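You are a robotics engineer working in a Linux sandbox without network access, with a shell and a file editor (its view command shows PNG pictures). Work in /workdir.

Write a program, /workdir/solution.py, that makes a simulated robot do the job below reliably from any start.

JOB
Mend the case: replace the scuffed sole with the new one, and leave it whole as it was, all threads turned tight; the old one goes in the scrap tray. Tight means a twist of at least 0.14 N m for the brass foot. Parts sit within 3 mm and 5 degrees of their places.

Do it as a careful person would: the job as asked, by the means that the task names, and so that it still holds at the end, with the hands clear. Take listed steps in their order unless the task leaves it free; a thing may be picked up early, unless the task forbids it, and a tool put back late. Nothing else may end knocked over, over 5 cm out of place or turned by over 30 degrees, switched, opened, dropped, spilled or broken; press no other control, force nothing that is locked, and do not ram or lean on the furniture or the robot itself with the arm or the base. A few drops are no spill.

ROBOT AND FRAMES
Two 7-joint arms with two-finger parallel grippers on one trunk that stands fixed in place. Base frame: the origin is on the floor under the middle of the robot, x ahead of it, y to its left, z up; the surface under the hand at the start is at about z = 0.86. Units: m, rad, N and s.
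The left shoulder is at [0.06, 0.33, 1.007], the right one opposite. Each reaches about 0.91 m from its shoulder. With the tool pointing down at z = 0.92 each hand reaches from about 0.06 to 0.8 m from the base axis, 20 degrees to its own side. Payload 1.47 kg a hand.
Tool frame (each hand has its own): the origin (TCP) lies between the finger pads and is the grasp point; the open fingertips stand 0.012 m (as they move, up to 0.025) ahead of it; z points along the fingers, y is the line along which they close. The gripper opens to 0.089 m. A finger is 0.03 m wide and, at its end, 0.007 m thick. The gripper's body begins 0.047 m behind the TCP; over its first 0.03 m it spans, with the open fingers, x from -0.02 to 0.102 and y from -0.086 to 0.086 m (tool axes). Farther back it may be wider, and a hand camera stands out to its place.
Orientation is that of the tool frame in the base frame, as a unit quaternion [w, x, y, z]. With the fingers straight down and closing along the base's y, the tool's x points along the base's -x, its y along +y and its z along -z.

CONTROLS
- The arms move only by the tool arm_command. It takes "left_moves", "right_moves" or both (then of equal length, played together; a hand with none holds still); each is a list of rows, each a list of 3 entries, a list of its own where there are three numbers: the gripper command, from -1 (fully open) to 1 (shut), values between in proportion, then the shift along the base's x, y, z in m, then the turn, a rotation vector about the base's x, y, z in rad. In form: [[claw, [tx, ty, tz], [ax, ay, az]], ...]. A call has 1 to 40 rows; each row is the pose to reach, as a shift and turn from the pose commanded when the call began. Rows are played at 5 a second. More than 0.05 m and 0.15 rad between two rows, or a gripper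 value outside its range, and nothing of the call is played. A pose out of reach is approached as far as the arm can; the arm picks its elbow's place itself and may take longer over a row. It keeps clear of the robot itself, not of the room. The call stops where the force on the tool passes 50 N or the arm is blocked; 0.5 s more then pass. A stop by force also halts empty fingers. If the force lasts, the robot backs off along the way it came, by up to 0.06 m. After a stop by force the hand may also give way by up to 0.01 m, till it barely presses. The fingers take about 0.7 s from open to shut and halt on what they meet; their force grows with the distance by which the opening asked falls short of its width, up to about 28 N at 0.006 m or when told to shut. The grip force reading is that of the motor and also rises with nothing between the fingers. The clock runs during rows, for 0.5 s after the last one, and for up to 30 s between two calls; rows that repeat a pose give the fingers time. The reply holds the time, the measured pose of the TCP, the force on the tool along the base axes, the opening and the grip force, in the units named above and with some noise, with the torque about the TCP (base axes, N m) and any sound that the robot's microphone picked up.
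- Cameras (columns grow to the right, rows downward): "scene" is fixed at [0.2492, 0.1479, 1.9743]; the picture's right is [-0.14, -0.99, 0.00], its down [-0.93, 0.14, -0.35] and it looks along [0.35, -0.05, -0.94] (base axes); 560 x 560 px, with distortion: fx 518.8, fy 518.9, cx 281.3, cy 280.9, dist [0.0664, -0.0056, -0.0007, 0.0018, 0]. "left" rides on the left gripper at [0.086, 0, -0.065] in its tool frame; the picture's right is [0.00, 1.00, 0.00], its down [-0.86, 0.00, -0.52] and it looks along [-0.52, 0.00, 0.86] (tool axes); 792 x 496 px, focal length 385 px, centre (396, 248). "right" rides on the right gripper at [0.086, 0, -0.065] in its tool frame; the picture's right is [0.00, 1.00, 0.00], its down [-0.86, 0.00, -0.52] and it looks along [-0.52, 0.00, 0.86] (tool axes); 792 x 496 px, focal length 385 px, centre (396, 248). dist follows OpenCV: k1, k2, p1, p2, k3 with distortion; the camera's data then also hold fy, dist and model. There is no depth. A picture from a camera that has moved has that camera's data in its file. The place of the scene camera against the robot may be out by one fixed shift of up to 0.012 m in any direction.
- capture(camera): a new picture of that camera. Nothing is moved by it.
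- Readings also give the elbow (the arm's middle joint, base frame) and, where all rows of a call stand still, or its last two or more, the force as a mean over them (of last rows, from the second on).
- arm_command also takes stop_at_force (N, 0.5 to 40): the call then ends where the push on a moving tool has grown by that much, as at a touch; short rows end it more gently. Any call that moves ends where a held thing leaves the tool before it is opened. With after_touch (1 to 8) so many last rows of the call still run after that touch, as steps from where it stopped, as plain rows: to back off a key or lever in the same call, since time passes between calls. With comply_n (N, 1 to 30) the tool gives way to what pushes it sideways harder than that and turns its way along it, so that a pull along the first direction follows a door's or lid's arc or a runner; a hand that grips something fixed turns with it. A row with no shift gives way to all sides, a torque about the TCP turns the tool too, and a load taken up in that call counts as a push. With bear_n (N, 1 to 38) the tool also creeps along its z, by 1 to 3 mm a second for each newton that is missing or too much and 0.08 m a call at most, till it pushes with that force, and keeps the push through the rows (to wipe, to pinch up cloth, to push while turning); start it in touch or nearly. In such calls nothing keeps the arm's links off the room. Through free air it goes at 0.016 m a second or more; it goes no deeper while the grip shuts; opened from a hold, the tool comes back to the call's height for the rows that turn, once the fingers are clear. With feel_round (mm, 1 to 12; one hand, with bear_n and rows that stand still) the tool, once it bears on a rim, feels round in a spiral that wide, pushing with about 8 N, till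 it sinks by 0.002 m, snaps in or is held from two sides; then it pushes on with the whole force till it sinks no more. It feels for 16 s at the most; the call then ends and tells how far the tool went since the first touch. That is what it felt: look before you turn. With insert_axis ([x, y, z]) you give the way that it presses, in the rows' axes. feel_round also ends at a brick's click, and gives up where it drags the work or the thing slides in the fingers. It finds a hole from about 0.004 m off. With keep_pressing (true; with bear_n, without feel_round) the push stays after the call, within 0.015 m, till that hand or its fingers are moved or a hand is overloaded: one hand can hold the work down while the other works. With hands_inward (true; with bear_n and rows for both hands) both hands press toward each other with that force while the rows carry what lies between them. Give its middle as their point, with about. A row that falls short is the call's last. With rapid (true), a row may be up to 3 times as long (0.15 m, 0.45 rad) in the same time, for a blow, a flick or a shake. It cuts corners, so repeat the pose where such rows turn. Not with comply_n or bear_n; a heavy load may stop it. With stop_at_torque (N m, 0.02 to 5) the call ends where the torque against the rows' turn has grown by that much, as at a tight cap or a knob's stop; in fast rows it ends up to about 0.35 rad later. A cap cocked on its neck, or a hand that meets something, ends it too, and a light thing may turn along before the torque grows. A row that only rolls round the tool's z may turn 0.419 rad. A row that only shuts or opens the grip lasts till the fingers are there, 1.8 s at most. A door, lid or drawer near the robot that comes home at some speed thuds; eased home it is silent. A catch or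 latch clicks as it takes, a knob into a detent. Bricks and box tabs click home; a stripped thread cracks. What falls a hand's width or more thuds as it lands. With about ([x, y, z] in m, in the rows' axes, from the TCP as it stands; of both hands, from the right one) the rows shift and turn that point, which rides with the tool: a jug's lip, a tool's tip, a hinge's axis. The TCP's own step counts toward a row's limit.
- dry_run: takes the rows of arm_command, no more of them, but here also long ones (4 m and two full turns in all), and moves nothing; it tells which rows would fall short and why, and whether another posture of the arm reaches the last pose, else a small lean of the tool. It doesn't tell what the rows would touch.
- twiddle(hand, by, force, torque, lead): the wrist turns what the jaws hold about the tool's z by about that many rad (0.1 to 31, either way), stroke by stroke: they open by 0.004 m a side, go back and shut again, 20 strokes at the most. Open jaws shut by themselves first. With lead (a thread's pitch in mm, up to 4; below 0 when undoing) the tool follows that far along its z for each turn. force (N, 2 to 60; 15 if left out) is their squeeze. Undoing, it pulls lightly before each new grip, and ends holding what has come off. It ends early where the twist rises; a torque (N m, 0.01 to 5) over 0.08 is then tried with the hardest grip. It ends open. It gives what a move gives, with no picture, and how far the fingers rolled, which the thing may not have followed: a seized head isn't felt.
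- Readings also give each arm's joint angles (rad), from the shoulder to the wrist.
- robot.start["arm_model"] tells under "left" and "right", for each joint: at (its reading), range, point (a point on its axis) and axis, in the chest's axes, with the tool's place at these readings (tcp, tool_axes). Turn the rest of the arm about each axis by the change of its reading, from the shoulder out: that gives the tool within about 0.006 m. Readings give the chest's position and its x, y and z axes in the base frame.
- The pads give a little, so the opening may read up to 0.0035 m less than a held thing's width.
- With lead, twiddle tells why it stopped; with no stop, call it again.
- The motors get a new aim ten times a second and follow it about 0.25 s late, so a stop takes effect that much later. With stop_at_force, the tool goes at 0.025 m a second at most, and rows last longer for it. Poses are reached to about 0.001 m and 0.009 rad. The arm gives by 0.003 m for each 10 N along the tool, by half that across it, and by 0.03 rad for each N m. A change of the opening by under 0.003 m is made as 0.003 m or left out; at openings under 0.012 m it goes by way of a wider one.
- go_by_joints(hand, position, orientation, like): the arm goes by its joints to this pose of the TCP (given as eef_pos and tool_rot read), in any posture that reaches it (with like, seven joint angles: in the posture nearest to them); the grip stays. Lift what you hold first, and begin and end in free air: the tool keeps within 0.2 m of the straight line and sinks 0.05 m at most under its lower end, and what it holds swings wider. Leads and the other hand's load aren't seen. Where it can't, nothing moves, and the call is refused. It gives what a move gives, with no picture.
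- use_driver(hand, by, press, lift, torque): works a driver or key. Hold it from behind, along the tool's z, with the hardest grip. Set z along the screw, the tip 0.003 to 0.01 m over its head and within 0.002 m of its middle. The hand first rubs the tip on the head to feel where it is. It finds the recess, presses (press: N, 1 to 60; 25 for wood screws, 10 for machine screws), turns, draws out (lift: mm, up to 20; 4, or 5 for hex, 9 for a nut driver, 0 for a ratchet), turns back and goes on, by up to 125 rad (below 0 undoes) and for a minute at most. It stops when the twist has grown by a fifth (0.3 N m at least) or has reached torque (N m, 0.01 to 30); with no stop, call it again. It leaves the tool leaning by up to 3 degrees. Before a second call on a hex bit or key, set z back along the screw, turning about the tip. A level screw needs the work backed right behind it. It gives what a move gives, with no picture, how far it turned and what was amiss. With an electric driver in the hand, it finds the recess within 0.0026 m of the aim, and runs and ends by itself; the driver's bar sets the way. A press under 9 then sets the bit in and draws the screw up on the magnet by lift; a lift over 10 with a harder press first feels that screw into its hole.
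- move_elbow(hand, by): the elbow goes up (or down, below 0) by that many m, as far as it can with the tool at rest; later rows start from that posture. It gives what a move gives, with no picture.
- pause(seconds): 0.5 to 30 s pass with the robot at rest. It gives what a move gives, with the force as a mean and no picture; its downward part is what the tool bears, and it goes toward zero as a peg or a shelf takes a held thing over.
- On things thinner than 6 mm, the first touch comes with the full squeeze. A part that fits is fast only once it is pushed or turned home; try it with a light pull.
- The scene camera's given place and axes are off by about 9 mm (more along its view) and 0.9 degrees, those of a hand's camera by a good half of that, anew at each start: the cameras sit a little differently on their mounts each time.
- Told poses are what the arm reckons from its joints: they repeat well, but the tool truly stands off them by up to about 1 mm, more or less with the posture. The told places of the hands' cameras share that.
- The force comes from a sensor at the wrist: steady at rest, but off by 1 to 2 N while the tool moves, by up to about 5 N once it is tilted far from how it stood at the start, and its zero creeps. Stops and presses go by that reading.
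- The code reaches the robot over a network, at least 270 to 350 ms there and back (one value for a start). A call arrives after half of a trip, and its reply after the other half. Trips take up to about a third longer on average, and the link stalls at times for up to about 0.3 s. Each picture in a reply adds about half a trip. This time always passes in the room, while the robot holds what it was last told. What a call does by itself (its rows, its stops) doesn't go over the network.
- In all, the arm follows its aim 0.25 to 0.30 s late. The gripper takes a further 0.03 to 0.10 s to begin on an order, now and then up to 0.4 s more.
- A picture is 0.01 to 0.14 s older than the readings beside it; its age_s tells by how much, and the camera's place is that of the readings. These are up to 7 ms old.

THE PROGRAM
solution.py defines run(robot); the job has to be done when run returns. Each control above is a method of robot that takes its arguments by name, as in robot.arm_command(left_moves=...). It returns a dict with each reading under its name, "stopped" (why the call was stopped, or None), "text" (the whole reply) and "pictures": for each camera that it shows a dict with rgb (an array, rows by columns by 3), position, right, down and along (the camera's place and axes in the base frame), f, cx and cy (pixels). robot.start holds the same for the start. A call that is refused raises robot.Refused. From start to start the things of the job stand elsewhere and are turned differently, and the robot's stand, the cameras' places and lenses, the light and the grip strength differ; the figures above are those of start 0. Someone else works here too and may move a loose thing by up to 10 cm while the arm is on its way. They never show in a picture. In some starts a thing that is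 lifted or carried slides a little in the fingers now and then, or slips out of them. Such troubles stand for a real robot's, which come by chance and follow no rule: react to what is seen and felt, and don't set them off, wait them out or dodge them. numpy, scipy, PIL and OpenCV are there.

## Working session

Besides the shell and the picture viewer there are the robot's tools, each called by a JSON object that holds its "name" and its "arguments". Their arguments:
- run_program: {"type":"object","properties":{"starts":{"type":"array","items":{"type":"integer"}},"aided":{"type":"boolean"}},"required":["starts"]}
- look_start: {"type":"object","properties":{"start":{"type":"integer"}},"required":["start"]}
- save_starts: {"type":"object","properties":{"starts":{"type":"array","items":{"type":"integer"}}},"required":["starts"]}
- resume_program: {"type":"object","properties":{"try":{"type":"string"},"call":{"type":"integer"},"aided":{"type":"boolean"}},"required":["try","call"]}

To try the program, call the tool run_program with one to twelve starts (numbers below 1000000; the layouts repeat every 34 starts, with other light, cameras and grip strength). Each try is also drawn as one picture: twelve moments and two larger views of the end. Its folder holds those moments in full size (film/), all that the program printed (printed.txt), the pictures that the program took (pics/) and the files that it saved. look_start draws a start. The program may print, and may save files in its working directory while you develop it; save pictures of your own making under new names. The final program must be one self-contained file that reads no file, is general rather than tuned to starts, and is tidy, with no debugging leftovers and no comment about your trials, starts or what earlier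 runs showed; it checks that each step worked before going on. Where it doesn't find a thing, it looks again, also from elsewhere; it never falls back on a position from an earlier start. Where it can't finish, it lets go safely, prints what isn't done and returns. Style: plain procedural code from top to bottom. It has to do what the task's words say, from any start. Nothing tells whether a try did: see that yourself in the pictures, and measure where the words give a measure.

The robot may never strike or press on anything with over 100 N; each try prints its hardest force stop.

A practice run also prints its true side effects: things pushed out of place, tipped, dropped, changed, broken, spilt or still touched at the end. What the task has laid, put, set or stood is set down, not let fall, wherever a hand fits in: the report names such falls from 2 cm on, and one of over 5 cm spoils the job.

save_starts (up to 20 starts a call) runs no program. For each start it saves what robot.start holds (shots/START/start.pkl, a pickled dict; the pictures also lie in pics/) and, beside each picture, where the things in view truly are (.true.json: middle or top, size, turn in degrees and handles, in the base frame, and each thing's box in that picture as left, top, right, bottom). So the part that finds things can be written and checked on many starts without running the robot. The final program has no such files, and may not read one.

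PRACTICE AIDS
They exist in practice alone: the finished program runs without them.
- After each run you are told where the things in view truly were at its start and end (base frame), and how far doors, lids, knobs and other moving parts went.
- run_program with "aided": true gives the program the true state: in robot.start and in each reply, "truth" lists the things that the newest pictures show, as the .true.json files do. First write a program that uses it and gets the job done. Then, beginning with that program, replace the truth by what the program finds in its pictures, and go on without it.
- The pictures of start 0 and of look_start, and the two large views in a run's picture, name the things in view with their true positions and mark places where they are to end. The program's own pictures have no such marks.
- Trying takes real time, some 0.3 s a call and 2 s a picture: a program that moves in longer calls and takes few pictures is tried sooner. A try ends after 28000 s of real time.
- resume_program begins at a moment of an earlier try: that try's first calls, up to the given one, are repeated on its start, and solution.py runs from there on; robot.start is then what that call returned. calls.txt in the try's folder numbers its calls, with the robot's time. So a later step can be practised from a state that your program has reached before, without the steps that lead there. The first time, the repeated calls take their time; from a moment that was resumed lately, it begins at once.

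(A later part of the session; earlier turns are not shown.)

```bash
cd /workdir && cat src/d_job.py
```

```text
# ---------------------------------------------------------------- knowing where things are

LOOKOUTS = [("left", (0.24, 0.30, 1.26), np.pi + 0.3), ("right", (0.24, -0.10, 1.26), np.pi),
            ("right", (0.48, -0.12, 1.20), np.pi), ("left", (0.50, 0.36, 1.21), np.pi + 0.3),
            ("right", (0.62, -0.20, 1.25), 0.2), ("left", (0.62, 0.15, 1.25), -0.3), ("left", (0.62, 0.45, 1.25), 0.2)]
REST = {"left": np.array([0.30, 0.48, 1.17]), "right": np.array([0.30, -0.48, 1.17])}


def rest(hand):
    travel(hand, REST[hand], tool_axes(outward(hand, REST[hand])), OPEN)


def survey():
    """Find the case, the new sole and the tray, and map the bare table."""
    wanted = {"case": (RIM_EDGES, SOLE_TOP, is_rim), "new sole": (SOLE, BOARD_TOP, is_loose_sole),
              "tray": (TRAY, TABLE, is_tray)}
    found = {name: (None, 0) for name in wanted}
    views = []
    for hand, place, facing in LOOKOUTS:
        if len(views) >= 4:
            if all(score > 0.6 for _, score in found.values()):
                break
            rest("left" if hand == "right" else "right")
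        fly(hand, np.array(place), tool_axes(facing), OPEN)
        views.append(look(hand))
        if hand == "left" and "wood" not in state:
            state["wood"] = table_colour(views[-1])
        for name, (shape, z, accept) in wanted.items():
            found[name] = max(found[name], locate(views[-1], shape, np.array([0.58, 0.12, z]), 0.55, accept),
                              key=lambda result: result[1])
    for name, (pose, _) in found.items():
        if pose is None:
            raise Stuck(f"the {name} was not found")
        state[name] = pose
    note("survey", [(n, np.round(p[0], 3), round(np.degrees(yaw_of(p))), round(s, 2)) for n, (p, s) in found.items()])
    state["case"] = level(state["case"], CASE_TOP)
    case = box(state["case"], (-0.115, 0.115), (-0.085, 0.085), (-0.1, 0.025))
    state["bare"] = bare_table([hiding(view, [case]) for view in views]) | footprint(state["case"], CASE_HALF + 0.028)
    rest("right")


def find(hand, name, shape, heights, accept):
    """Look closely at a thing, where it was last seen or else further round; returns the picture."""
    last = state[name]
    elsewhere = [(0.24, 0, 0), (0.24, 0.12, 0), (0.24, -0.12, 0), (0.24, 0, 0.15), (0.24, 0, -0.15)]
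    guess = at_height(last[0], heights[0]), last[1]
    for _ in range(10):
        if guess is not None:
            place = guess[0] + UP * 0.125
        elif elsewhere:
            above, x, y = elsewhere.pop(0)
            place = at_height(last[0], heights[0] + above) + [x, y, 0]
        else:
            break
        axes = tool_axes(facing_out(hand, place, yaw_of(guess or last) + np.pi / 2))
        travel(hand, at_height(place, max(place[2], TRAVEL)), axes, OPEN)
        view = look(hand)
        pose, score = None, 0
        for z in heights:
            if score < 0.7:
                pose, score = max((pose, score), locate(view, shape, at_height(place, z), 0.25 if guess is None else 0.13, accept),
                                  key=lambda result: result[1])
        note("find", name, pose and (np.round(pose[0] * 1000, 1), round(np.degrees(yaw_of(pose)), 2)), round(score, 2))
        if pose and guess and apart(pose[0], guess[0]) < 0.03 and abs(wrap(yaw_of(pose) - yaw_of(guess), np.pi)) < 0.3:
            state[name] = pose
            return view
        guess = pose
    raise Stuck(f"the {name} was not found")


def case_cover():
    """The shape by which the case is known at this stage, its height, and the test for it."""
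    return {"rim": (RIM_EDGES, SOLE_TOP, is_rim), "sole": (SOLE_EDGES, CASE_TOP, is_sole),
            "nothing": (PANEL, CASE_TOP, None)}[state["cover"]]


def find_case():
    shape, z, accept = case_cover()
    before = state["case"]
    view = find("left", "case", shape, [z], accept)
    state["case"] = level(fit(view, shape, level(state["case"], z))[0], CASE_TOP, before)
    note("case", np.round(state["case"][0] * 1000, 1), round(np.degrees(yaw_of(state["case"])), 2))
    return view


def stud(number, z):
    return at_height(state["case"][0] + state["case"][1] @ STUDS[number], z)


def feet_on_case(view):
    knob = box(state["case"], (-0.013, 0.013), (-0.013, 0.013), (0.005, 0.03))
    return brass_spots(hiding(view, [knob]), state["wood"], at_height(state["case"][0], RIM_TOP + 0.009),
                       HALF + 0.004, yaw_of(state["case"]))


def calibrate():
    """Learn how the left camera sits on its mount, from views all round the old sole."""
    for _ in range(3):
        find_case()
        views = []
        for above, angle, aside in ((0.055, 0, 0), (0.085, -0.75, -0.03), (0.085, -2.2, 0.03), (0.15, -2.2, 0),
                                    (0.085, 2.2, -0.03), (0.085, 0.75, 0.03)):
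            axes = tool_axes(outward("left", state["case"][0]) + angle)
            fly("left", at_height(state["case"][0], SOLE_TOP + above) + aside * axes[:, 1], axes, OPEN)
            views.append(look("left"))
        correction = scuff_correction(views, state["case"])
        note("correction", correction)
        if correction is not None:
            state["correction"]["left"] = correction
            return
    raise Stuck("the hand camera's views of the case do not agree")


# ---------------------------------------------------------------- room on the table

def distance_to(pose, half, points):
    """How far points lie outside an upright box, seen from above."""
    local = abs((points - pose[0]) @ level(pose, 0)[1])[..., :2]
    return np.linalg.norm(np.maximum(local - half, 0), axis=-1)


def footprint(pose, half):
    return (distance_to(pose, half, MAP) == 0).astype(np.uint8)


def free_table():
    free = state["bare"].copy()
    taken = [(state["tray"], TRAY_HALF + 0.005)] + state["unfit"]
    taken += [(state[name], HALF + 0.01) for name in ("new sole", "old sole", "rim") if name in state]
    taken += [((foot, np.eye(3)), np.full(2, 0.015)) for foot in state["feet"]]
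    for pose, half in taken:
        free &= 1 - footprint(pose, half)
    return free


def free_spot(half, off_case, near, hands=("left",), reserved=()):
    """The middle of a free rectangle of the table in easy reach, as near to a point as may be."""
    free = free_table() & (distance_to(state["case"], CASE_HALF, MAP) > 0.035)
    for pose, size in reserved:
        free &= 1 - footprint(pose, size)
    cost = np.linalg.norm((MAP - near)[..., :2], axis=-1)
    for hand in hands:
        reach = np.linalg.norm((MAP - SHOULDER[hand])[..., :2], axis=-1)
        cost += 10 * np.maximum(reach - 0.56, 0) + 10 * np.maximum(0.24 - reach, 0)
    cost += 10 * np.maximum(off_case - distance_to(state["case"], CASE_HALF, MAP), 0)
    best = np.full(cost.shape, np.inf)
    for margin, price in ((0.008, 0.3), (0.018, 0.12), (0.03, 0)):
        columns, rows = 2 * np.ceil((np.array(half) + margin) / CELL).astype(int) + 1
        fits = cv2.erode(free, np.ones((rows, columns), np.uint8), borderValue=0) > 0
        best[fits] = cost[fits] + price
    if best.min() > 1.8:
        raise Stuck("there is no room left on the table")
    return MAP[np.unravel_index(best.argmin(), best.shape)]


def plate_spot(name):
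    """Where to lay the rim or a sole, long side across; the old sole passes from hand to hand there."""
    sole = free_spot(HALF[::-1], 0.12, np.array([0.3, -0.05, 0]), ("left", "right")), about_z(np.pi / 2)
    if name != "rim":
        return sole
    return free_spot(HALF[::-1], 0.12, state["case"][0], reserved=[(sole, HALF)]), about_z(np.pi / 2)


def foot_spot():
    reserved = [(plate_spot(name), HALF + 0.03) for name in ("old sole", "rim")] if "rim" not in state else []
    return free_spot((0.015, 0.015), 0.155, state["case"][0], reserved=reserved)


def working_place():
    """Where the case has to stand for all its feet to be in reach of the upright left hand."""
    place, axes = state["case"]
    blocked = MAP[free_table() == 0]
    blocked = blocked[distance_to(state["case"], CASE_HALF, blocked) < 0.25]
    room = min(0.014, distance_to(state["case"], CASE_HALF, blocked).min(initial=1))
    best = np.inf, place
    for direction in np.radians(np.arange(90, 271, 7.5)):
        for way in np.arange(0, 0.2, 0.01):
            trial = place + about_z(direction)[:, 0] * way
            if distance_to((trial, axes), CASE_HALF, blocked).min(initial=1) < room:
                break
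            reach = max(apart(trial + axes @ corner, SHOULDER["left"]) for corner in STUDS)
            cost = way + 0.08 * (way > 0) + 4 * max(reach - 0.615, 0)
            if cost < best[0]:
                best = cost, trial
    return best[1]


def handiest(hand, poses):
    """Of several poses for the hand, the one that keeps its body off the case and suits the arm."""
    def cost(pose):
        body = box(pose, np.linspace(-0.03, 0.115, 5), np.linspace(-0.09, 0.09, 5), (-0.05,))
        room = distance_to(state["case"], CASE_HALF, body).min() if pose[0][2] < CASE_TOP else 1
        twist = abs(wrap(yaw_of(pose) - outward(hand, pose[0])))
        return (100 * max(0.03 - room, 0) + 0.3 * twist + 5 * max(twist - 2.4, 0)
                + 3 * apart(pose[0], SHOULDER[hand]) + 20 * max(0.2 - apart(pose[0], SHOULDER[hand]), 0))
    return min(poses, key=cost)


# ---------------------------------------------------------------- picking up and putting down

def grasp(hand, pose):
    """From just over a pose, go down till the fingertips touch, ease off and shut."""
    move(hand, at_height(pose[0], min(tool(hand)[0][2], pose[0][2] + 0.035)), pose[1], step=0.01)
    if lower(hand, pose[0][2] - 0.003) > 0.011:
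        shift(hand, UP * 0.03)
        return False
    shift(hand, UP * 0.002)
    set_gap(hand, SHUT)
    return holds(hand)


def let_go(hand):
    set_gap(hand, 0.036)
    shift(hand, UP * 0.04)


def lift(hand, height=0.035):
    """Lift what is held, stopping if it catches; tells whether it came along."""
    for _ in range(3):
        start = tool(hand)[0][2]
        reply = shift(hand, UP * height, step=0.003, stop_at_force=9)
        height -= tool(hand)[0][2] - start
        if not holds(hand) or not reply["stopped"] or height < 0.002:
            break
    return holds(hand) and height < 0.005


def pick_plate(hand, name, shape, accept, grips, gap):
    """Pick up the rim or a sole by the handiest of its grips, after a last look from close by."""
    for _ in range(3):
        grip = handiest(hand, grips(state[name]))
        travel(hand, grip[0] + UP * 0.05, grip[1], gap)
        view = look(hand)
        pose, on_edge, _ = fit(view, shape, state[name], LOOSE, (16, 12, 8, 6, 4, 3, 2, 2))
        note("close", name, np.round(pose[0] * 1000, 1), round(np.degrees(yaw_of(pose)), 2), round(on_edge, 2))
        if on_edge < 0.5 or not accept(view, pose):
            return False
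        state[name] = pose
        closer = min(grips(pose), key=lambda other: np.linalg.norm(other[0] - grip[0]) + abs(other[1] - grip[1]).sum())
        if apart(closer[0], grip[0]) < 0.015:
            break
    if grasp(hand, closer):
        state["grip"] = compose(inverse(tool(hand)), pose)
        if lift(hand):
            return True
    if holds(hand):
        lower(hand, closer[0][2])
    let_go(hand)
    return False


def knob_grips(hand, pose, goal=None):
    """Grips on a sole's knob: upright and square to the sole, or leaning outward for a far place."""
    knob = pose[0] + pose[1][:, 2] * 0.0205
    far = pose if goal is None else goal
    leaning = within_reach(hand, far[0] + UP * 0.075, tool_axes(outward(hand, far[0])))
    lean = np.linalg.norm(facing_and_lean(leaning)[1])
    if lean < 0.01:
        return [(knob + UP * 0.013, tool_axes(yaw_of(pose) + side * np.pi / 2)) for side in (-1, 1)]
    ways = [0] if goal is None else [0, np.pi]
    choices = [about_z(yaw_of(pose) - yaw_of(far) + way) @ leaning for way in ways]
    return [(knob + UP * 0.012 * np.sin(lean) - 0.013 * axes[:, 2], axes) for axes in choices]


def pick_sole(hand, name, goal=None):
    on_case = state[name][0][2] > CASE_TOP - 0.02
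    return pick_plate(hand, name, SOLE_EDGES if on_case else SOLE, is_sole,
                      lambda pose: knob_grips(hand, pose, goal), 0.042)


def rim_grips(pose):
    """Grips on a long bar, a little toward the camera's end, so that the corner holes stay in sight."""
    return [compose(pose, (np.array([0.018 * end, BAR * side, 0.027]), tool_axes((1 - end) * np.pi / 2)))
            for end in (-1, 1) for side in (-1, 1)]


def pick_rim():
    return pick_plate("left", "rim", RIM_EDGES, is_rim, rim_grips, 0.036)


def in_hand(view, shape):
    """Measure anew how the held plate sits in the fingers; returns its pose, or None if it is unclear."""
    expected = compose(view["tool"], state["grip"])
    best = None, 0
    for angle in (0, 0.1, -0.1, 0.25, -0.25):
        for tilt in (0, 0.1, -0.1):
            if best[1] < 0.8:
                pivot = view["tool"][0] + 0.015 * view["tool"][1][:, 2]
                change = turn(view["tool"][1] @ [0, tilt, angle])
                start = pivot + change @ (expected[0] - pivot), change @ expected[1]
                pose, on_edge, _ = fit(view, shape, start, IN_HAND, (30, 22, 16, 10, 6, 4, 3, 2, 2))
                best = max(best, (pose, on_edge), key=lambda result: result[1])
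    change = compose(inverse(expected), best[0] or expected)
    note("in hand", np.round(change[0] * 1000, 2), np.round(np.degrees(Rotation.from_matrix(change[1]).as_rotvec()), 2), round(best[1], 2))
    if best[1] < 0.55:
        return None
    state["grip"] = compose(inverse(view["tool"]), best[0])
    return best[0]


def hand_for(hand, pose):
    """The hand's pose that brings the held plate to this one, either way round."""
    return handiest(hand, [compose((pose[0], pose[1] @ about_z(way)), inverse(state["grip"])) for way in (0, np.pi)])


def put_down(hand, name, shape, goal):
    """Carry the held plate to a level pose and let go of it there, if it touches at the right height."""
    place, axes = hand_for(hand, goal)
    travel(hand, place + UP * 0.06, axes)
    if holds(hand):
        in_hand(look(hand), shape)
        place, axes = hand_for(hand, goal)
        move(hand, place + UP * 0.045, axes)
    state[name] = compose(tool(hand), state["grip"])
    if not holds(hand):
        return False
    if lower(hand, place[2], beyond=0.014) > 0.012:
        shift(hand, UP * 0.04)
        return False
    state[name] = level(compose(tool(hand), state["grip"]), goal[0][2])
    let_go(hand)
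    return True


def lay_aside(hand, name, shape):
    """Put the held plate on a free part of the table."""
    for _ in range(3):
        state.pop(name, None)
        spot = plate_spot(name)
        if put_down(hand, name, shape, spot):
            return True
        if not holds(hand):
            return False
        state["unfit"].append((spot, HALF))
    raise Stuck(f"the {name} could not be put down")


def fit_over_studs(name, shape, pieces, seat):
    """Thread the held plate over the four studs, down to its seat, and let go of it."""
    cover, z, _ = case_cover()
    place, axes = hand_for("left", level(state["case"], STUD_TOP + 0.06))
    travel("left", place - 0.015 * axes[:, 0], axes)
    view = look("left")
    held = in_hand(view, shape) if holds("left") else None
    if held is None:
        return False
    view = hiding(view, [box(held, *piece) for piece in pieces])
    pose, on_edge, in_sight = fit(view, cover, level(state["case"], z), (0.002, 0.002, 1e-5, 1e-4, 1e-4, 0.02), (6, 4, 3, 2, 2))
    note("case under", np.round((pose[0] - state["case"][0]) * 1000, 2), round(np.degrees(yaw_of(pose) - yaw_of(state["case"])), 2), round(on_edge, 2), round(in_sight, 2))
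    if on_edge < 0.45 or apart(pose[0], state["case"][0]) > 0.002:
        return False
    for x, y in ((0, 0), (0.8, 0), (-0.8, 0), (0, 0.8), (0, -0.8), (1, 1), (-1, -1), (1, -1), (-1, 1)):
        goal = compose(level(state["case"], STUD_TOP + 0.003), (np.array([x, y, 0]) / 1000, np.eye(3)))
        place, axes = hand_for("left", goal)
        move("left", place + UP * 0.004, axes, step=0.02)
        if not holds("left") or in_hand(look("left"), shape) is None:
            return False
        place, axes = hand_for("left", goal)
        move("left", place, axes)
        short = lower("left", place[2] - (STUD_TOP + 0.003 - seat), force=7, beyond=0.003)
        note("short", short)
        if short < 0.003:
            state.pop(name)
            let_go("left")
            return True
        shift("left", UP * (place[2] - tool("left")[0][2]), step=0.005)
    return False


# ---------------------------------------------------------------- the feet

FOOT_GRIP = 0.0275
FOOT_GAP = 0.033
ROLL_LIMIT = 2.75


def stroke(way, **options):
    """Wind back with open fingers, grip the foot, and turn it for as far as the wrist goes."""
    if abs(way * ROLL_LIMIT + wrist_roll("left")) > 0.3:
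        set_gap("left", FOOT_GAP)
        roll("left", -way * ROLL_LIMIT - wrist_roll("left"))
    set_gap("left", SHUT)
    start = wrist_roll("left")
    angle = way * ROLL_LIMIT - start
    reply = roll("left", angle, PITCH * angle / (2 * np.pi), **options)
    return abs(wrist_roll("left") - start), reply["stopped"]


def over_stud(number, z, gap=None, angle=0.0):
    """Hover over a stud, and find it again from there; tells whether the case is where it was."""
    place = stud(number, z)
    travel("left", place, tool_axes(outward("left", place) + angle), gap)
    view = look("left")
    if holds("left"):
        view = hiding(view, [box(view["tool"], (-0.014, 0.014), (-0.012, 0.012), (0.009, 0.03))])
    pose, on_edge, in_sight = fit(view, RIM_EDGES, level(state["case"], SOLE_TOP), (0.001, 0.001, 1e-5, 1e-4, 1e-4, 0.01), (8, 6, 4, 3, 2))
    moved = apart(pose[0] + pose[1] @ STUDS[number], place)
    note("over stud", np.round((pose[0] + pose[1] @ STUDS[number] - place)[:2] * 1000, 2), round(on_edge, 2), round(in_sight, 2))
    return view if on_edge > 0.45 and moved < 0.0025 else None


def unscrew(number):
    """Turn a foot off its stud and lift it clear; tells whether the hand has it."""
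    if over_stud(number, RIM_TOP + FOOT_GRIP + 0.03, FOOT_GAP) is None:
        return False
    move("left", stud(number, RIM_TOP + FOOT_GRIP + 0.019), tool_axes(yaw_of(tool("left"))))
    if lower("left", RIM_TOP + FOOT_GRIP, beyond=0.001) > 0.005:
        shift("left", UP * 0.03)
        return False
    unloaded = reading("left", "ft_force")[2]
    turned = 0.0
    for count in range(12):
        angle, stopped = stroke(1, stop_at_torque=0.09)
        if not holds("left"):
            break
        if stopped:
            set_gap("left", FOOT_GAP)
            call("twiddle", hand="left", by=-1.0, force=45, torque=0.35, lead=-1000 * PITCH)
            state["gap"]["left"] = FOOT_GAP
            continue
        turned += angle
        if turned > 20:
            for pulls in range(1, 4):
                shift("left", UP * 0.001)
                if unloaded - reading("left", "ft_force")[2] > 3:
                    break
            else:
                if lift("left", 0.025):
                    return True
                break
            shift("left", -UP * 0.001 * pulls)
    let_go("left")
    return False


def park_foot():
    """Stand the held foot on a free part of the table."""
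    for _ in range(3):
        spot = foot_spot()
        place, axes = handiest("left", [(spot + UP * FOOT_GRIP, tool_axes(a)) for a in np.arange(8) * np.pi / 4])
        travel("left", place + UP * 0.04, axes)
        if not holds("left"):
            return False
        if lower("left", place[2], beyond=0.012) < 0.008:
            let_go("left")
            state["feet"].append(spot)
            return True
        shift("left", UP * 0.04)
        state["unfit"].append(((spot, np.eye(3)), np.full(2, 0.03)))
    raise Stuck("a foot could not be put down")


def pick_foot(place):
    """Pick up the foot that stands near a place, centred between the fingers both ways."""
    for _ in range(3):
        pose = handiest("left", [(place + UP * FOOT_GRIP, tool_axes(a)) for a in np.arange(8) * np.pi / 4])
        travel("left", pose[0] + UP * 0.04, pose[1], 0.04)
        view = look("left")
        spots = brass_spots(view, state["wood"], place + UP * 0.009, (0.04, 0.04))
        if not spots:
            return False
        spot = at_height(min(spots, key=lambda other: apart(other, place)), place[2])
        (found, _), on_edge, _ = fit(view, FOOT, (spot, np.eye(3)), (0.003, 0.003, 1e-5, 1e-4, 1e-4, 1e-4))
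        note("foot", np.round(found * 1000, 1), np.round((found - spot) * 1000, 1), round(on_edge, 2))
        place, moved = found, apart(found, place)
        if moved < 0.01:
            break
    if grasp("left", (place + UP * FOOT_GRIP, pose[1])):
        set_gap("left", 0.036)
        roll("left", -np.pi / 2 if wrist_roll("left") > 0 else np.pi / 2)
        set_gap("left", SHUT)
        state["foot grip"] = tool("left")[0][2] - place[2]
        if lift("left", 0.02):
            return True
    let_go("left")
    return False


def start_foot(number):
    """Set the held foot on a stud, down to where its thread begins."""
    grip = state["foot grip"]
    view = over_stud(number, STUD_TOP + grip + 0.022)
    if view is None or not holds("left"):
        return False
    move("left", stud(number, STUD_TOP + grip + 0.003), tool_axes(yaw_of(tool("left"))))
    thread = STUD_TOP - 0.0046 + grip
    short = lower("left", thread, force=6, beyond=0.002)
    note("short", short)
    if short > 0.002:
        play("left", [(np.zeros(3), np.zeros(3))] * 3, bear_n=6, feel_round=3)
        short = tool("left")[0][2] - thread
        note("short after feeling", short)
    return short <= 0.002 and holds("left")


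def tighten():
    """Run the foot under the hand down its thread and turn it tight; tells whether that worked."""
    for _ in range(7):
        _, stopped = stroke(-1, stop_at_torque=0.07)
        if stopped or not holds("left"):
            break
    set_gap("left", FOOT_GAP)
    tight = False
    for _ in range(3):
        reply = call("twiddle", hand="left", by=8, force=30, torque=0.2, lead=1000 * PITCH)
        tight = "rose to the torque" in str(reply["stopped"])
        if tight:
            break
    let_go("left")
    return tight


# ---------------------------------------------------------------- the steps of the job

def slide_case(goal):
    """Draw the case over the table by its knob."""
    for _ in range(4):
        find_case()
        if apart(state["case"][0], goal) < 0.012:
            return
        place, axes = handiest("left", knob_grips("left", state["case"]))
        travel("left", place + UP * 0.04, axes, 0.045)
        if grasp("left", (place, axes)):
            way = goal - state["case"][0]
            shift("left", way, step=0.006, stop_at_force=15)
            state["case"] = state["case"][0] + at_height(tool("left")[0] - place, 0), state["case"][1]
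        let_go("left")
    raise Stuck("the case did not slide")


def take_feet_off():
    for _ in range(14):
        feet = feet_on_case(find_case())
        note("feet", np.round(feet, 3))
        if not feet:
            return
        number = min(range(4), key=lambda n: min(apart(stud(n, 0), foot) for foot in feet) + 0.003 * n)
        if min(apart(stud(number, 0), foot) for foot in feet) < 0.008:
            picked = unscrew(number)
        else:
            picked = pick_foot(at_height(feet[0], SOLE_TOP))
        if picked:
            park_foot()
    raise Stuck("not all feet came off")


def take_rim_off():
    state["rim"] = level(state["case"], SOLE_TOP)
    for _ in range(6):
        if pick_rim() and lay_aside("left", "rim", RIM):
            state["cover"] = "sole"
            return
        find("left", "rim", RIM_EDGES, [SOLE_TOP, STUD_TOP, TABLE], is_rim)
    raise Stuck("the rim did not come off")


def take_old_sole_off():
    find_case()
    state["old sole"] = state["case"]
    for _ in range(6):
        if pick_sole("left", "old sole") and lay_aside("left", "old sole", SOLE):
            state["cover"] = "nothing"
            return
        find("left", "old sole", SOLE_EDGES, [CASE_TOP, STUD_TOP, TABLE], is_sole)
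    raise Stuck("the old sole did not come off")


def scrap_old_sole():
    rest("left")
    for _ in range(7):
        find("right", "tray", TRAY, [TABLE], is_tray)
        find("right", "old sole", SOLE, [TABLE], is_sole)
        corners = patch(state["old sole"], (-0.099, 0.099), (-0.057, 0.057), 0)
        if distance_to(state["tray"], TRAY_HALF - 0.003, corners).max() == 0:
            rest("right")
            return
        goal = level(state["tray"], TRAY_FLOOR)
        if pick_sole("right", "old sole", goal) and not put_down("right", "old sole", SOLE, goal) and holds("right"):
            lay_aside("right", "old sole", SOLE)
    raise Stuck("the old sole is not in the tray")


def put_new_sole_on():
    for _ in range(8):
        find_case()
        find("left", "new sole", SOLE, [BOARD_TOP, STUD_TOP], is_sole)
        if not pick_sole("left", "new sole"):
            continue
        upright = state["grip"][1][2, 2] < -0.99 and abs(state["grip"][1][0, 0]) < 0.3
        if upright and fit_over_studs("new sole", SOLE, [((-0.105, 0.105), (-0.062, 0.062), (0, 0.005))], CASE_TOP):
            state["cover"] = "sole"
            return
        if holds("left"):
            lay_aside("left", "new sole", SOLE)
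    raise Stuck("the new sole did not go on")


def put_rim_on():
    bars = [((-0.105, 0.105), (0.036 * side, 0.062 * side), (0, 0.007)) for side in (-1, 1)]
    bars += [((0.086 * side, 0.105 * side), (-0.062, 0.062), (0, 0.007)) for side in (-1, 1)]
    for _ in range(8):
        find_case()
        find("left", "rim", RIM, [TABLE, STUD_TOP], is_rim)
        if not pick_rim():
            continue
        if fit_over_studs("rim", RIM, bars, SOLE_TOP):
            state["cover"] = "rim"
            return
        if holds("left"):
            lay_aside("left", "rim", RIM)
    raise Stuck("the rim did not go on")


def screw_feet_on():
    for number in range(4):
        for _ in range(6):
            find_case()
            if not state["feet"]:
                raise Stuck("a foot was not found")
            if not pick_foot(state["feet"].pop()):
                continue
            if start_foot(number) and tighten():
                break
            if holds("left"):
                lift("left", 0.02)
                park_foot()
        else:
            raise Stuck("a foot did not go on")


def run(robot):
    state.clear()
    state.update(robot=robot, reading=robot.start, gap={"left": OPEN, "right": OPEN}, cover="rim", feet=[], unfit=[],
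                 correction={"left": np.zeros(6), "right": np.zeros(6)})
    state["aim"] = {hand: tool(hand) for hand in SHOULDER}
    try:
        survey()
        find_case()
        home = state["case"][0]
        slide_case(working_place())
        calibrate()
        take_feet_off()
        take_rim_off()
        take_old_sole_off()
        scrap_old_sole()
        put_new_sole_on()
        put_rim_on()
        screw_feet_on()
        slide_case(home)
        print("Done")
    except Stuck as trouble:
        print("Not done:", trouble)
    rest("left")
```

```bash
cd /workdir && ls runs/ && ls runs/010_start22 | head -20 && cat sec.sh && cat tsee.py data.py && grep -n "aim off" runs/011_start9/log.txt | head -30
```

```text
004_start0
005_start0
006_start0
007_start13
007_start32
007_start4
008_start14
008_start22
008_start30
008_start4
008_start7
008_start9
009_start0
009_start32
010_start22
010_start32
010_start9
011_start9
calls.txt
film
film.png
log.txt
pics
printed.txt
solution.py
v002.pk
v004.pk
v006.pk
v008.pk
v011.pk
v013.pk
v015.pk
v017.pk
v019.pk
v021.pk
v023.pk
v025.pk
v027.pk
# usage: sec.sh log name nth [endname]
f=$1; a=$(grep -n ">> $2" $f | sed -n ${3}p | cut -d: -f1); b=$(tail -n +$a $f | grep -n "<< ${4:-$2}" | head -1 | cut -d: -f1)
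tail -n +$a $f | head -${b:-60} | sed 's/ \[[-0-9. e+]*\[[-0-9. e+]*\][-0-9. ]*\]//; s/l=0[0-9.]* //; s/ gf=[0-9]*//; s/stopped in row [0-9]* (left hand)//; s/t=[0-9.]* //' | cut -c1-${W:-190}
from data import *
exec(open('src/a_head.py').read()+open('src/b_see.py').read()+open('src/c_move.py').read()+open('src/d_job.py').read())
def note(*a): print(*a)
def V(p): return make_view(p,p['fix'],p['tool'],p['gap'])
def draw(v,shape,pose,txt='',crop=None,sc=1):
    im=np.clip(v['rgb'],0,255).astype(np.uint8); 
    m=cv2.morphologyEx(v['clear'],cv2.MORPH_GRADIENT,np.ones((2,2))); im[m>0]=(255,0,255)
    im=cv2.resize(im,None,fx=sc,fy=sc)
    if pose is not None:
        pts,n,off,found,ins=edges_near(v,shape,pose,3)
        for q,o,f,s in zip(project(v,pts),off,found,ins):
            if s: cv2.circle(im,tuple(int(round((x+.5)*sc-.5)) for x in q),1,(0,255,0) if f and abs(o)<1.3 else (255,0,0),-1)
    cv2.putText(im,txt,(4,16),0,0.55,(255,255,0),1); return im
if __name__=='__main__':
    import time
    out=[]
    for d in D:
        row=[]
        for n,shape,z,name in ((10,RIM,SOLE_TOP,'guard rim'),(26,RIM,SOLE_TOP,'guard rim'),(35,SOLE,CASE_TOP,'scuffed sole'),(41,PANEL,CASE_TOP,'scuffed sole'),(42,PANEL,CASE_TOP,'scuffed sole'),(43,SOLE,BOARD_TOP,'new sole'),(49,SOLE,BOARD_TOP,'new sole'),(40,SOLE,TABLE,'scuffed sole'),(34,RIM,TABLE,'guard rim')):
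            p=load(d,n); v=V(p); c,a=truth(p if n not in(41,42) else load(d,35),name)[0]
            t=time.time()
            g=guesses(v,shape,at_height(c+[.02,.01,0],z),0.1,np.radians(np.arange(0,180,3)),0.002)
            f=max((fit(v,shape,x) for x in g),key=lambda f:f[1]*f[2]); t=time.time()-t
            row.append('%d:%5.1f %5.1f %5.1f %.2f/%.2f'%(n,*(1000*(f[0][0]-c)[:2]),np.degrees(wrap(heading(f[0][1][:,0])-a,np.pi)),f[1],f[2]))
            if d==D[1]: out.append(cv2.resize(draw(v,shape,f[0],row[-1]),None,fx=.8,fy=.8,interpolation=cv2.INTER_AREA))
        print(' | '.join(row),'%.2f'%t)
    sheet(out,'pics/a.png')
import pickle,glob,numpy as np,cv2,os
from scipy.spatial.transform import Rotation as Rot
import cal
def getfix(d):
    f=d+'/fix2.pk'
    if not os.path.exists(f):
        pics=[pickle.load(open(x,'rb')) for x in sorted(glob.glob(d+'/*cal_left.pkl'))]
        t=pics[0]['truth']; F=np.array([x['centre'] for x in t if x['name']=='brass foot']); c=F.mean(0)
        e=(F[1]-F[0]+F[3]-F[2]); a=np.arctan2(e[1],e[0])
        fix,_=cal.calibrate(pics,c,a,verbose=False); pickle.dump(fix,open(f,'wb'))
    return pickle.load(open(f,'rb'))
def load(d,n):
    f=glob.glob('%s/%02d_*.pkl'%(d,n))[0]; p=pickle.load(open(f,'rb'))
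    p['hand']='left' if 'left' in f else 'right'
    p['fix']=getfix(d) if p['hand']=='left' else np.zeros(6); p['name']=f
    return p
D=sorted(glob.glob('runs/008*'))
def truth(p,name):
    t=[x for x in p['truth'] if x['name']==name and 'centre' in x]
    return [(np.array(x['centre']),np.radians(x['yaw'])) for x in t]
def sheet(ims,out,cols=3):
    ims=list(ims)
    while len(ims)%cols: ims.append(ims[0]*0)
    cv2.imwrite(out,np.vstack([np.hstack(ims[i:i+cols]) for i in range(0,len(ims),cols)])[:,:,::-1])
import json
def load2(d,n):
    m=pickle.load(open('%s/v%03d.pk'%(d,n),'rb')); k=sorted(int(os.path.basename(f)[1:-3]) for f in glob.glob(d+'/v*.pk')).index(n); b=sorted(f for f in glob.glob(d+'/pics/*.png') if '/000_' not in f)[k][:-4]
    p=json.load(open(b+'.json')); p['rgb']=cv2.imread(b+'.png')[:,:,::-1].copy(); p.update(m); p['name']=b
    return p
def looks(d,who=''):
    o=[]
    for f in sorted(glob.glob(d+'/v*.pk')):
        if who in pickle.load(open(f,'rb'))['who']: o.append(int(os.path.basename(f)[1:-3]))
    return o
2:     aim off [ 0.5 -0.2  0.1] [-0.   0.1  0.4]
6:     aim off [0.3 0.  0.2] [-0.1  0.1  0.1]
10:     aim off [ 0.7 -0.3 -0.3] [-0.1 -0.   0.2]
14:     aim off [0.8 0.  0.2] [ 0.1 -0.2 -0. ]
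18:     aim off [ 0.4 -0.  -0.4] [ 0.1 -0.   0.1]
22:     aim off [ 0.5 -0.   0.6] [ 0.1 -0.   0.2]
26:     aim off [-0.1  0.5  0. ] [ 0.1 -0.   0.2]
28:     aim off [ 0.1 -0.2  0.3] [0.1 0.1 0.2]
30:     aim off [ 0.  -0.3  0.3] [ 0.1 -0.   0.1]
32:     aim off [-0.4 -0.2  0.1] [-0.   0.1  0.1]
34:     aim off [ 0.1 -0.1  0.4] [-0.1 -0.1 -0.4]
36:     aim off [-0.5  0.3 -0.4] [-0.  -0.1 -0.3]
40:     aim off [ 0.6 -0.1 -0.2] [-0.  -0.1 -0.3]
42:     aim off [-0.2 -0.4  1.8] [-0.  -0.1 -0.2]
44:     aim off [-0.3 -0.3  2.8] [-0.  -0.1 -0.2]
46:     aim off [-0.9 -0.1 -0.9] [ 0.   0.2 -0.1]
48:     aim off [ 0.4  0.6 -0.1] [-0.  -0.1  0. ]
50:     aim off [ 0.6  0.1 -0.3] [-0.  -0.1 -0.1]
54:     aim off [ 0.1 -0.2 -0.9] [-0.  -0.1  0.3]
56:     aim off [-0.1 -0.6  0.1] [-0.  -0.1  0.2]
58:     aim off [-0.2 -0.3 -0.8] [-0.  -0.1  0.2]
60:     aim off [-0.2 -0.1  0.8] [-0.  -0.1  0.2]
62:     aim off [ 0.6 -0.1 -0.3] [-0.  -0.   0.1]
64:     aim off [ 0.1 -0.5 -0.2] [-0.   0.  -0.3]
68:     aim off [-0.1  0.9 -0.4] [ 0.  -0.  -0.3]
70:     aim off [-0.3 -0.1 -0.4] [-0.1  0.  -0.2]
72:     aim off [-0.   0.5 -0.2] [ 0.  -0.  -0.2]
74:     aim off [-0.3  0.3  0.4] [ 0.2  0.1 -0.1]
76:     aim off [ 0.4 -0.4 -0.5] [-0.  -0.  -0.1]
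78:     aim off [0.4 0.1 0. ] [-0.   0.   0.3]
```

```bash
cd /workdir && ls runs/*.png runs/010_start22/*.png 2>/dev/null; ls runs/010_start22/film; grep -n "^<<" runs/010_start22/log.txt | cut -c1-330 | tail -32
```

```text
runs/010_start22/film.png
00_0s.png
01_41s.png
02_88s.png
03_144s.png
04_217s.png
05_306s.png
06_424s.png
07_598s.png
08_782s.png
09_970s.png
10_1145s.png
11_1276s.png
93:<< park_foot True case 518 70 920 -98/0; new 636 389 882 46/0; rim 522 69 968 -98/0; foot 370 460 868 42/0; foot 464 -5 980 -98/0; foot 581 144 980 -98/0; foot 558 -19 980 -98/0; scu 522 69 974 -98/0
187:<< unscrew False case 518 70 920 -98/0; new 636 389 882 46/0; rim 523 69 968 -98/0; foot 370 460 868 42/0; foot 464 -6 980 -98/0; foot 581 144 980 -98/0; foot 558 -19 980 -70/0; scu 523 69 974 -98/0; tray 666 -278 875 -97/0
226:<< unscrew True case 518 69 920 -98/0; new 636 389 882 46/0; rim 523 69 968 -98/0; foot 370 460 868 42/0; foot 464 -6 980 -98/0; foot 581 143 980 -98/0; foot 558 -19 1011 65/1; scu 523 69 974 -98/0; tray 666 -278 875 -97/0
234:<< park_foot True case 518 69 920 -98/0; new 636 389 882 46/0; rim 523 69 968 -98/0; foot 370 460 868 42/0; foot 464 -6 980 -98/0; foot 581 143 980 -98/0; foot 361 380 868 -47/0; scu 523 69 974 -98/0
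279:<< unscrew True case 519 70 920 -98/0; new 636 389 882 46/0; rim 523 69 968 -98/0; foot 370 460 868 42/0; foot 465 -6 1012 141/1; foot 582 144 980 -98/0; foot 361 380 868 -47/0; scu 523 69 974 -98/0; tray 666 -278 875 -97/0
287:<< park_foot True case 519 70 920 -98/0; new 636 389 882 46/0; rim 523 69 968 -98/0; foot 370 460 868 42/0; foot 380 519 868 68/0; foot 582 144 980 -98/0; foot 361 380 868 -47/0; scu 523 69 974 -98/0
331:<< unscrew True case 519 70 920 -98/0; new 636 389 882 46/0; rim 523 69 968 -98/0; foot 370 460 868 42/0; foot 380 519 868 68/0; foot 581 144 1012 119/1; foot 361 380 868 -47/0; scu 523 69 974 -98/0
339:<< park_foot True case 519 70 920 -98/0; new 636 389 882 46/0; rim 523 69 968 -98/0; foot 370 460 868 42/0; foot 380 519 868 68/0; foot 311 515 868 26/0; foot 361 380 868 -47/0; scu 523 69 974 -98/0
356:<< pick_rim True case 519 70 920 -98/0; new 636 389 882 46/0; rim 524 69 1003 -98/0; foot 370 460 868 42/0; foot 380 519 868 68/0; foot 311 515 868 26/0; foot 361 380 868 -47/0; scu 524 69 974 -98/0; tray 666 -278 875 -97/0
367:<< put_down True case 519 70 920 -98/0; new 636 389 882 46/0; rim 290 190 863 -90/0; foot 370 460 868 42/0; foot 380 519 868 68/0; foot 311 515 868 26/0; foot 361 380 868 -47/0; scu 524 69 974 -98/0
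383:<< pick_sole True case 519 70 920 -98/0; new 636 389 882 46/0; rim 290 190 863 -90/0; foot 370 460 868 42/0; foot 380 519 868 68/0; foot 311 515 868 26/0; foot 361 380 868 -47/0; scu 524 69 1009 -98/0; tray 666 -278 875 -97/0
394:<< put_down True case 519 70 920 -98/0; new 636 389 882 46/0; rim 290 190 863 -90/0; foot 370 460 868 42/0; foot 380 519 868 68/0; foot 311 515 868 26/0; foot 361 380 868 -47/0; scu 300 -60 874 90/0; tray 666 -278 875 -97/0
413:<< pick_sole True case 519 70 920 -98/0; new 636 389 882 46/0; rim 290 190 863 -90/0; foot 370 460 868 42/0; foot 380 519 868 68/0; foot 311 515 868 26/0; foot 361 380 868 -47/0; scu 300 -62 909 90/0; tray 666 -278 875 -97/0
418:<< put_down False case 519 70 920 -98/0; new 636 389 882 46/0; rim 290 190 863 -90/0; foot 370 460 868 42/0; foot 380 519 868 68/0; foot 311 515 868 26/0; foot 361 380 868 -47/0; scu 300 -62 874 90/0; tray 666 -278 875 -97/0
443:<< pick_sole False case 519 70 920 -98/0; new 636 389 882 46/0; rim 290 190 863 -90/0; foot 370 460 868 42/0; foot 380 519 868 68/0; foot 311 515 868 26/0; foot 361 380 868 -47/0; scu 233 -51 874 90/0; tray 666 -278 875 -97/0
464:<< pick_sole True case 519 70 920 -98/0; new 636 389 882 46/0; rim 290 190 863 -90/0; foot 370 460 868 42/0; foot 380 519 868 68/0; foot 311 515 868 26/0; foot 361 380 868 -47/0; scu 233 -48 909 90/0
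475:<< put_down True case 519 70 920 -98/0; new 636 389 882 46/0; rim 290 190 863 -90/0; foot 370 460 868 42/0; foot 380 519 868 68/0; foot 311 515 868 26/0; foot 361 380 868 -47/0; scu 669 -277 878 83/0; tray 666 -278 875 -97/0
501:<< pick_sole True case 519 70 920 -98/0; new 637 389 917 46/0; rim 290 190 863 -90/0; foot 370 460 868 42/0; foot 380 519 868 68/0; foot 311 515 868 26/0; foot 361 380 868 -47/0; scu 669 -277 878 83/0
516:<< fit_over_studs True case 519 70 920 -98/0; new 524 68 974 82/0; rim 290 190 863 -90/0; foot 370 460 868 42/0; foot 380 519 868 68/0; foot 311 515 868 26/0; foot 361 380 868 -47/0; scu 669 -277 878 83/0; tray 666 -278 875 -97/0
535:<< pick_rim True case 519 70 920 -98/0; new 524 68 974 82/0; rim 290 190 899 -90/0; foot 370 460 868 42/0; foot 380 519 868 68/0; foot 311 515 868 26/0; foot 361 380 868 -47/0; scu 669 -277 878 83/0
551:<< fit_over_studs True case 519 69 920 -98/0; new 524 68 974 82/0; rim 524 68 968 -97/0; foot 370 460 868 42/0; foot 380 519 868 68/0; foot 311 515 868 26/0; foot 361 380 868 -47/0; scu 669 -277 878 83/0; tray 666 -278 875 -97/0
570:<< pick_foot True case 519 69 920 -98/0; new 524 68 974 82/0; rim 524 68 968 -97/0; foot 370 460 868 42/0; foot 380 519 868 68/0; foot 311 515 888 28/0; foot 361 380 868 -47/0; scu 669 -277 878 83/0
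578:<< start_foot False case 519 69 920 -98/0; new 524 68 974 82/0; rim 524 68 968 -97/0; foot 370 460 868 42/0; foot 380 519 868 68/0; foot 426 67 871 126/90; foot 361 380 868 -47/0; scu 669 -277 878 83/0
597:<< pick_foot True case 519 69 920 -98/0; new 524 68 974 82/0; rim 524 68 968 -97/0; foot 370 460 868 42/0; foot 381 519 888 68/0; foot 426 67 871 126/90; foot 361 380 868 -47/0; scu 669 -277 878 83/0
611:<< start_foot True case 519 70 920 -98/0; new 524 69 974 82/0; rim 524 69 968 -98/0; foot 370 460 868 42/0; foot 488 157 983 89/0; foot 426 67 871 126/90; foot 361 380 868 -47/0; scu 669 -277 878 83/0
622:<< tighten True case 519 70 920 -98/0; new 524 69 974 82/0; rim 523 68 968 -97/0; foot 370 460 868 42/0; foot 487 157 980 82/0; foot 426 67 871 126/90; foot 361 380 868 -47/0; scu 669 -277 878 83/0
640:<< pick_foot True case 519 70 920 -98/0; new 524 69 974 82/0; rim 523 68 968 -97/0; foot 370 460 868 42/0; foot 487 157 980 82/0; foot 426 67 871 126/90; foot 361 380 889 -46/0; scu 669 -277 878 83/0
656:<< start_foot True case 522 71 920 -97/0; new 528 70 974 83/0; rim 527 70 968 -96/0; foot 370 460 868 42/0; foot 489 158 980 83/0; foot 426 67 871 126/90; foot 564 -17 983 -172/0; scu 669 -277 878 83/0; tray 666 -278 875 -97/0
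668:<< tighten True case 522 71 920 -97/0; new 527 70 974 83/0; rim 527 70 968 -97/0; foot 370 460 868 42/0; foot 489 158 980 87/0; foot 426 67 871 126/90; foot 564 -17 980 -178/0; scu 669 -277 878 83/0; tray 666 -278 875 -97/0
686:<< pick_foot True case 522 71 920 -97/0; new 527 70 974 83/0; rim 527 70 968 -97/0; foot 371 461 889 41/0; foot 489 158 980 87/0; foot 426 67 871 126/90; foot 564 -17 980 -178/0; scu 669 -277 878 83/0
702:<< start_foot True case 523 72 920 -97/0; new 528 71 974 83/0; rim 527 71 968 -97/0; foot 470 -4 983 46/0; foot 490 159 980 87/0; foot 426 67 871 126/90; foot 564 -16 980 -178/0; scu 669 -277 878 83/0; tray 666 -278 875 -97/0
724:<< tighten True case 522 72 920 -97/0; new 528 71 974 83/0; rim 527 71 968 -97/0; foot 469 -4 980 38/0; foot 490 159 980 87/0; foot 426 67 871 126/90; foot 564 -16 980 -178/0; scu 669 -277 878 83/0; tray 666 -278 875 -97/0
```

View /workdir/runs/010_start22/film.png

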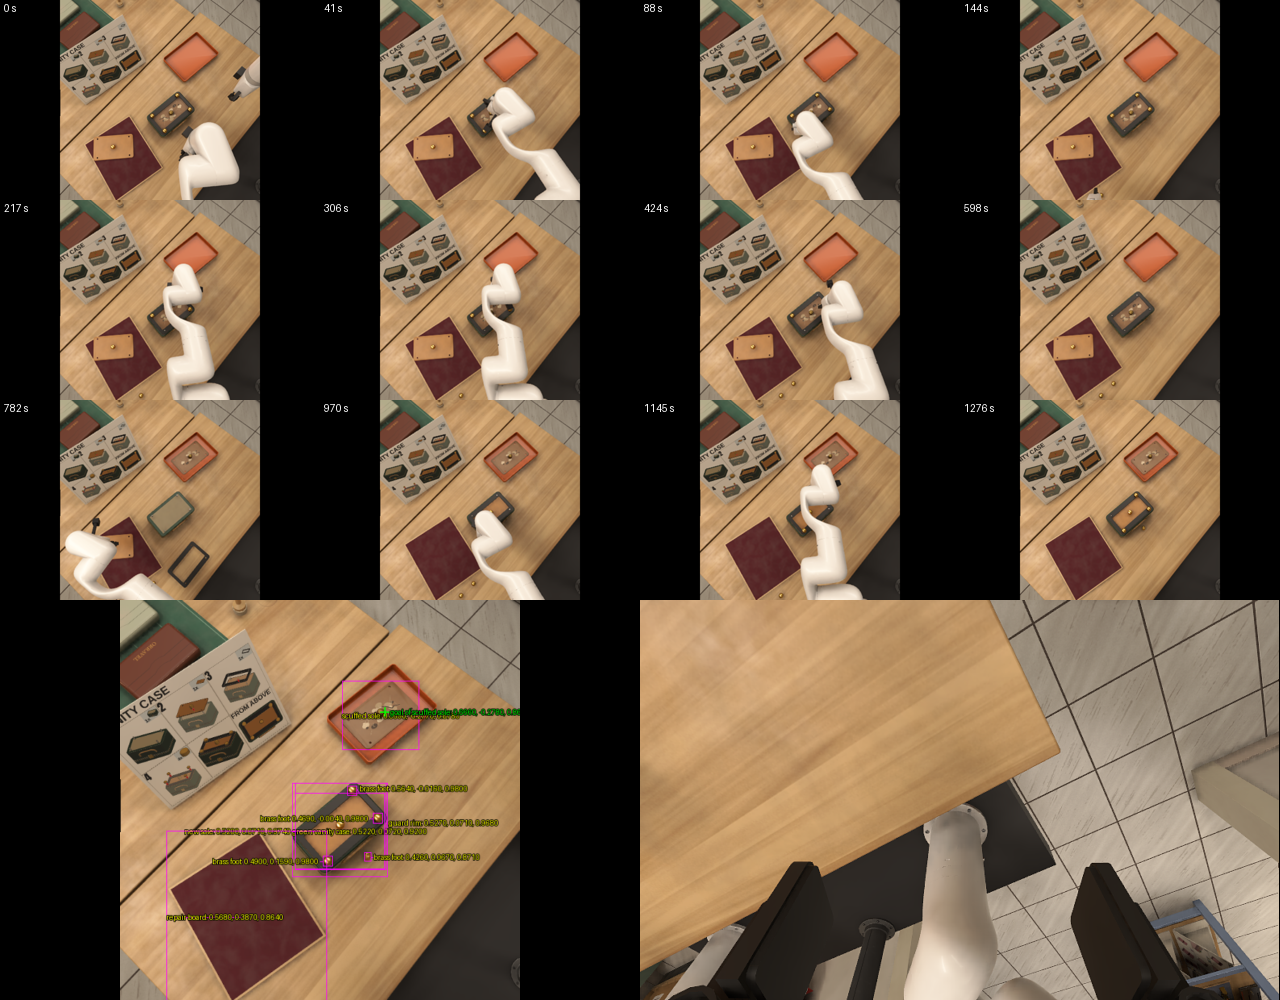

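```bash
cd /workdir && cat runs/010_start22/printed.txt | tail -20; sed -n '413,418p;553,578p' runs/010_start22/log.txt | cut -c1-330
```

```text
Not done: a foot was not found
<< pick_sole True case 519 70 920 -98/0; new 636 389 882 46/0; rim 290 190 863 -90/0; foot 370 460 868 42/0; foot 380 519 868 68/0; foot 311 515 868 26/0; foot 361 380 868 -47/0; scu 300 -62 909 90/0; tray 666 -278 875 -97/0
>> put_down
#334 t=698.3 r 5r [1.00 [  0.    0.  123.8] 0.0 0.0 0.0] -> p=[ 297.8  -63.  1049.8] f=179.77 l=0.36 F=[-0.3, 0.9, 0.0] T=[-0.12, -0.05, -0.01] gap=0.0000 gf=20 j7=-2.17 stopped in row 5 (right hand): the held thing left the tool; the commanded pose is now the measured one heard: thud
#335 t=704.6 r 27r [1.00 [ 3.713e+02 -2.123e+02  2.000e-01] 0.1 0.2 172.6] -> p=[ 669.4 -275.1 1049.6] f=-7.45 l=0.57 F=[-0.4, 0.4, 0.1] T=[-0.05, -0.07, -0.01] gap=0.0000 gf=21 j7=0.05  
#336 t=706.3 r 4r [1.00 [ -0.3  -0.2 -94.8] 0.1 -0.0 -0.2] -> p=[ 669.  -275.4  955.3] f=-8.15 l=0.58 F=[-0.7, 0.9, 0.1] T=[-0.12, -0.1, 0.0] gap=0.0000 gf=20 j7=0.02  
<< put_down False case 519 70 920 -98/0; new 636 389 882 46/0; rim 290 190 863 -90/0; foot 370 460 868 42/0; foot 380 519 868 68/0; foot 311 515 868 26/0; foot 361 380 868 -47/0; scu 300 -62 874 90/0; tray 666 -278 875 -97/0
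#427 t=852.6 l 6r [-1.00 [52.5 11.7 39.6] -0.7 0.7 89.7] -> p=[ 525.6   69.5 1090.2] f=-7.80 l=0.11 F=[-0.2, -0.1, -0.5] T=[0.0, -0.03, -0.01] gap=0.0885 gf=0 j7=0.34  
#428 look left look<find<find_case
     find case (array([524.2,  68.3, 964.8]), np.float64(82.63)) 0.99
     case [524.2  68.3 960. ] 82.62
>> pick_foot
#429 t=856.1 l 8r [0.10 [-215.6  445.5  -40.2] 0.0 -0.1 52.8] -> p=[ 309.   514.5 1049. ] f=44.67 l=0.16 F=[-0.1, -0.3, -0.5] T=[0.04, -0.01, -0.02] gap=0.0396 gf=0 j7=0.58  
#430 t=857.5 l 3r [0.10 [   1.     0.5 -121.5] 0.1 -0.1 0.3] -> p=[310.2 514.5 927.9] f=45.18 l=0.34 F=[-0.4, 0.0, -0.3] T=[0.0, -0.05, -0.02] gap=0.0396 gf=0 j7=0.62  
#431 look left look<pick_foot<g
     foot [311.1 515.3 860. ] [-0.9 -0.7  0. ] 1.0
#432 t=859.4 l 2r [0.10 [ 0.9  0.8 -5.4] -0.3 -0.1 -0.2] -> p=[311.2 515.7 922.9] f=45.18 l=0.41 F=[-0.2, 0.0, -0.3] T=[-0.01, -0.02, -0.03] gap=0.0396 gf=0 j7=0.61  
#433 t=862.6 l 14r [0.10 [ -0.   -0.  -45.4] 0.0 0.0 0.0]{'_force': 4.0} -> p=[311.3 515.7 884.4] f=45.18 l=0.41 F=[-0.4, -0.2, 0.2] T=[0.01, 0.0, -0.01] gap=0.0396 gf=0 j7=0.61 stopped in row 12 (left hand): the force on the tool changed by as much as was asked; the commanded pose now lies on the row's line, as far along as the
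#434 t=863.8 l 2r [0.10 [0. 0. 2.] 0.0 0.0 0.0] -> p=[311.5 515.6 886.4] f=45.18 l=0.41 F=[0.0, -0.1, -0.3] T=[0.0, 0.0, -0.02] gap=0.0396 gf=0 j7=0.61  
#435 t=865.3 l 2r [1.00 [0. 0. 0.] 0.0 0.0 0.0] -> p=[311.4 515.5 886.3] f=45.18 l=0.41 F=[0.0, -0.1, -0.4] T=[0.0, 0.0, -0.01] gap=0.0216 gf=28 j7=0.61  
#436 t=866.7 l 2r [0.19 [0. 0. 0.] 0.0 0.0 0.0] -> p=[311.4 515.6 886.4] f=45.18 l=0.41 F=[0.0, 0.1, -0.4] T=[-0.02, -0.01, -0.02] gap=0.0357 gf=0 j7=0.61  
#437 t=868.4 l 4r [0.19 [-0.  0.  0.] 0.6 -0.1 -90.0] -> p=[311.7 515.7 886.3] f=-45.39 l=0.36 F=[-0.1, 0.0, -0.2] T=[-0.01, -0.02, -0.01] gap=0.0357 gf=0 j7=-0.76  
#438 t=870.1 l 2r [1.00 [0. 0. 0.] 0.0 0.0 0.0] -> p=[311.6 516.  886.3] f=-45.18 l=0.34 F=[-0.2, 0.1, -0.3] T=[0.01, -0.03, -0.01] gap=0.0213 gf=28 j7=-0.76  
#439 t=872.5 l 8r [1.00 [ 0.  0. 20.] 0.0 0.0 0.0]{'_force': 9} -> p=[311.5 515.8 906.2] f=-45.18 l=0.34 F=[0.0, 0.0, -0.9] T=[-0.01, 0.0, -0.01] gap=0.0213 gf=28 j7=-0.77  
<< pick_foot True case 519 69 920 -98/0; new 524 68 974 82/0; rim 524 68 968 -97/0; foot 370 460 868 42/0; foot 380 519 868 68/0; foot 311 515 888 28/0; foot 361 380 868 -47/0; scu 669 -277 878 83/0
>> start_foot
#440 t=874.4 l 5r [1.00 [  0.    0.  143.8] -0.0 0.0 0.0] -> p=[ 311.5  515.3 1049.8] f=-45.18 l=0.34 F=[0.0, -0.1, -0.7] T=[0.01, -0.01, -0.02] gap=0.0213 gf=28 j7=-0.81  
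#441 t=877.3 l 12r [1.00 [ 1.761e+02 -3.596e+02  2.000e-01] 0.1 0.3 23.0] -> p=[ 456.3  220.1 1050.7] f=-26.13 l=0.26 F=[-0.1, -0.3, 0.0] T=[0.02, -0.02, -0.01] gap=0.0000 gf=23 j7=-0.09 stopped in row 10 (left hand): the held thing left the tool; the commanded pose is now the measured one heard: thud
#442 t=878.7 l 3r [1.00 [ 31.3 -64.4  -0.7] -0.2 -0.2 3.9] -> p=[ 487.4  155.6 1049.6] f=-22.15 l=0.00 F=[-0.4, -0.1, -0.1] T=[0.02, -0.04, -0.01] gap=0.0000 gf=23 j7=0.02  
#443 t=880.0 l 2r [1.00 [  0.2   0.1 -21.3] 0.0 0.0 -0.0] -> p=[ 487.2  156.  1029.2] f=-22.15 l=0.00 F=[-0.2, -0.2, -0.4] T=[0.03, -0.04, -0.01] gap=0.0000 gf=23 j7=0.02  
#444 look left look<over_stud<start_foot
     over stud [-0.21  0.76] 0.99 0.47
<< start_foot False case 519 69 920 -98/0; new 524 68 974 82/0; rim 524 68 968 -97/0; foot 370 460 868 42/0; foot 380 519 868 68/0; foot 426 67 871 126/90; foot 361 380 868 -47/0; scu 669 -277 878 83/0
```

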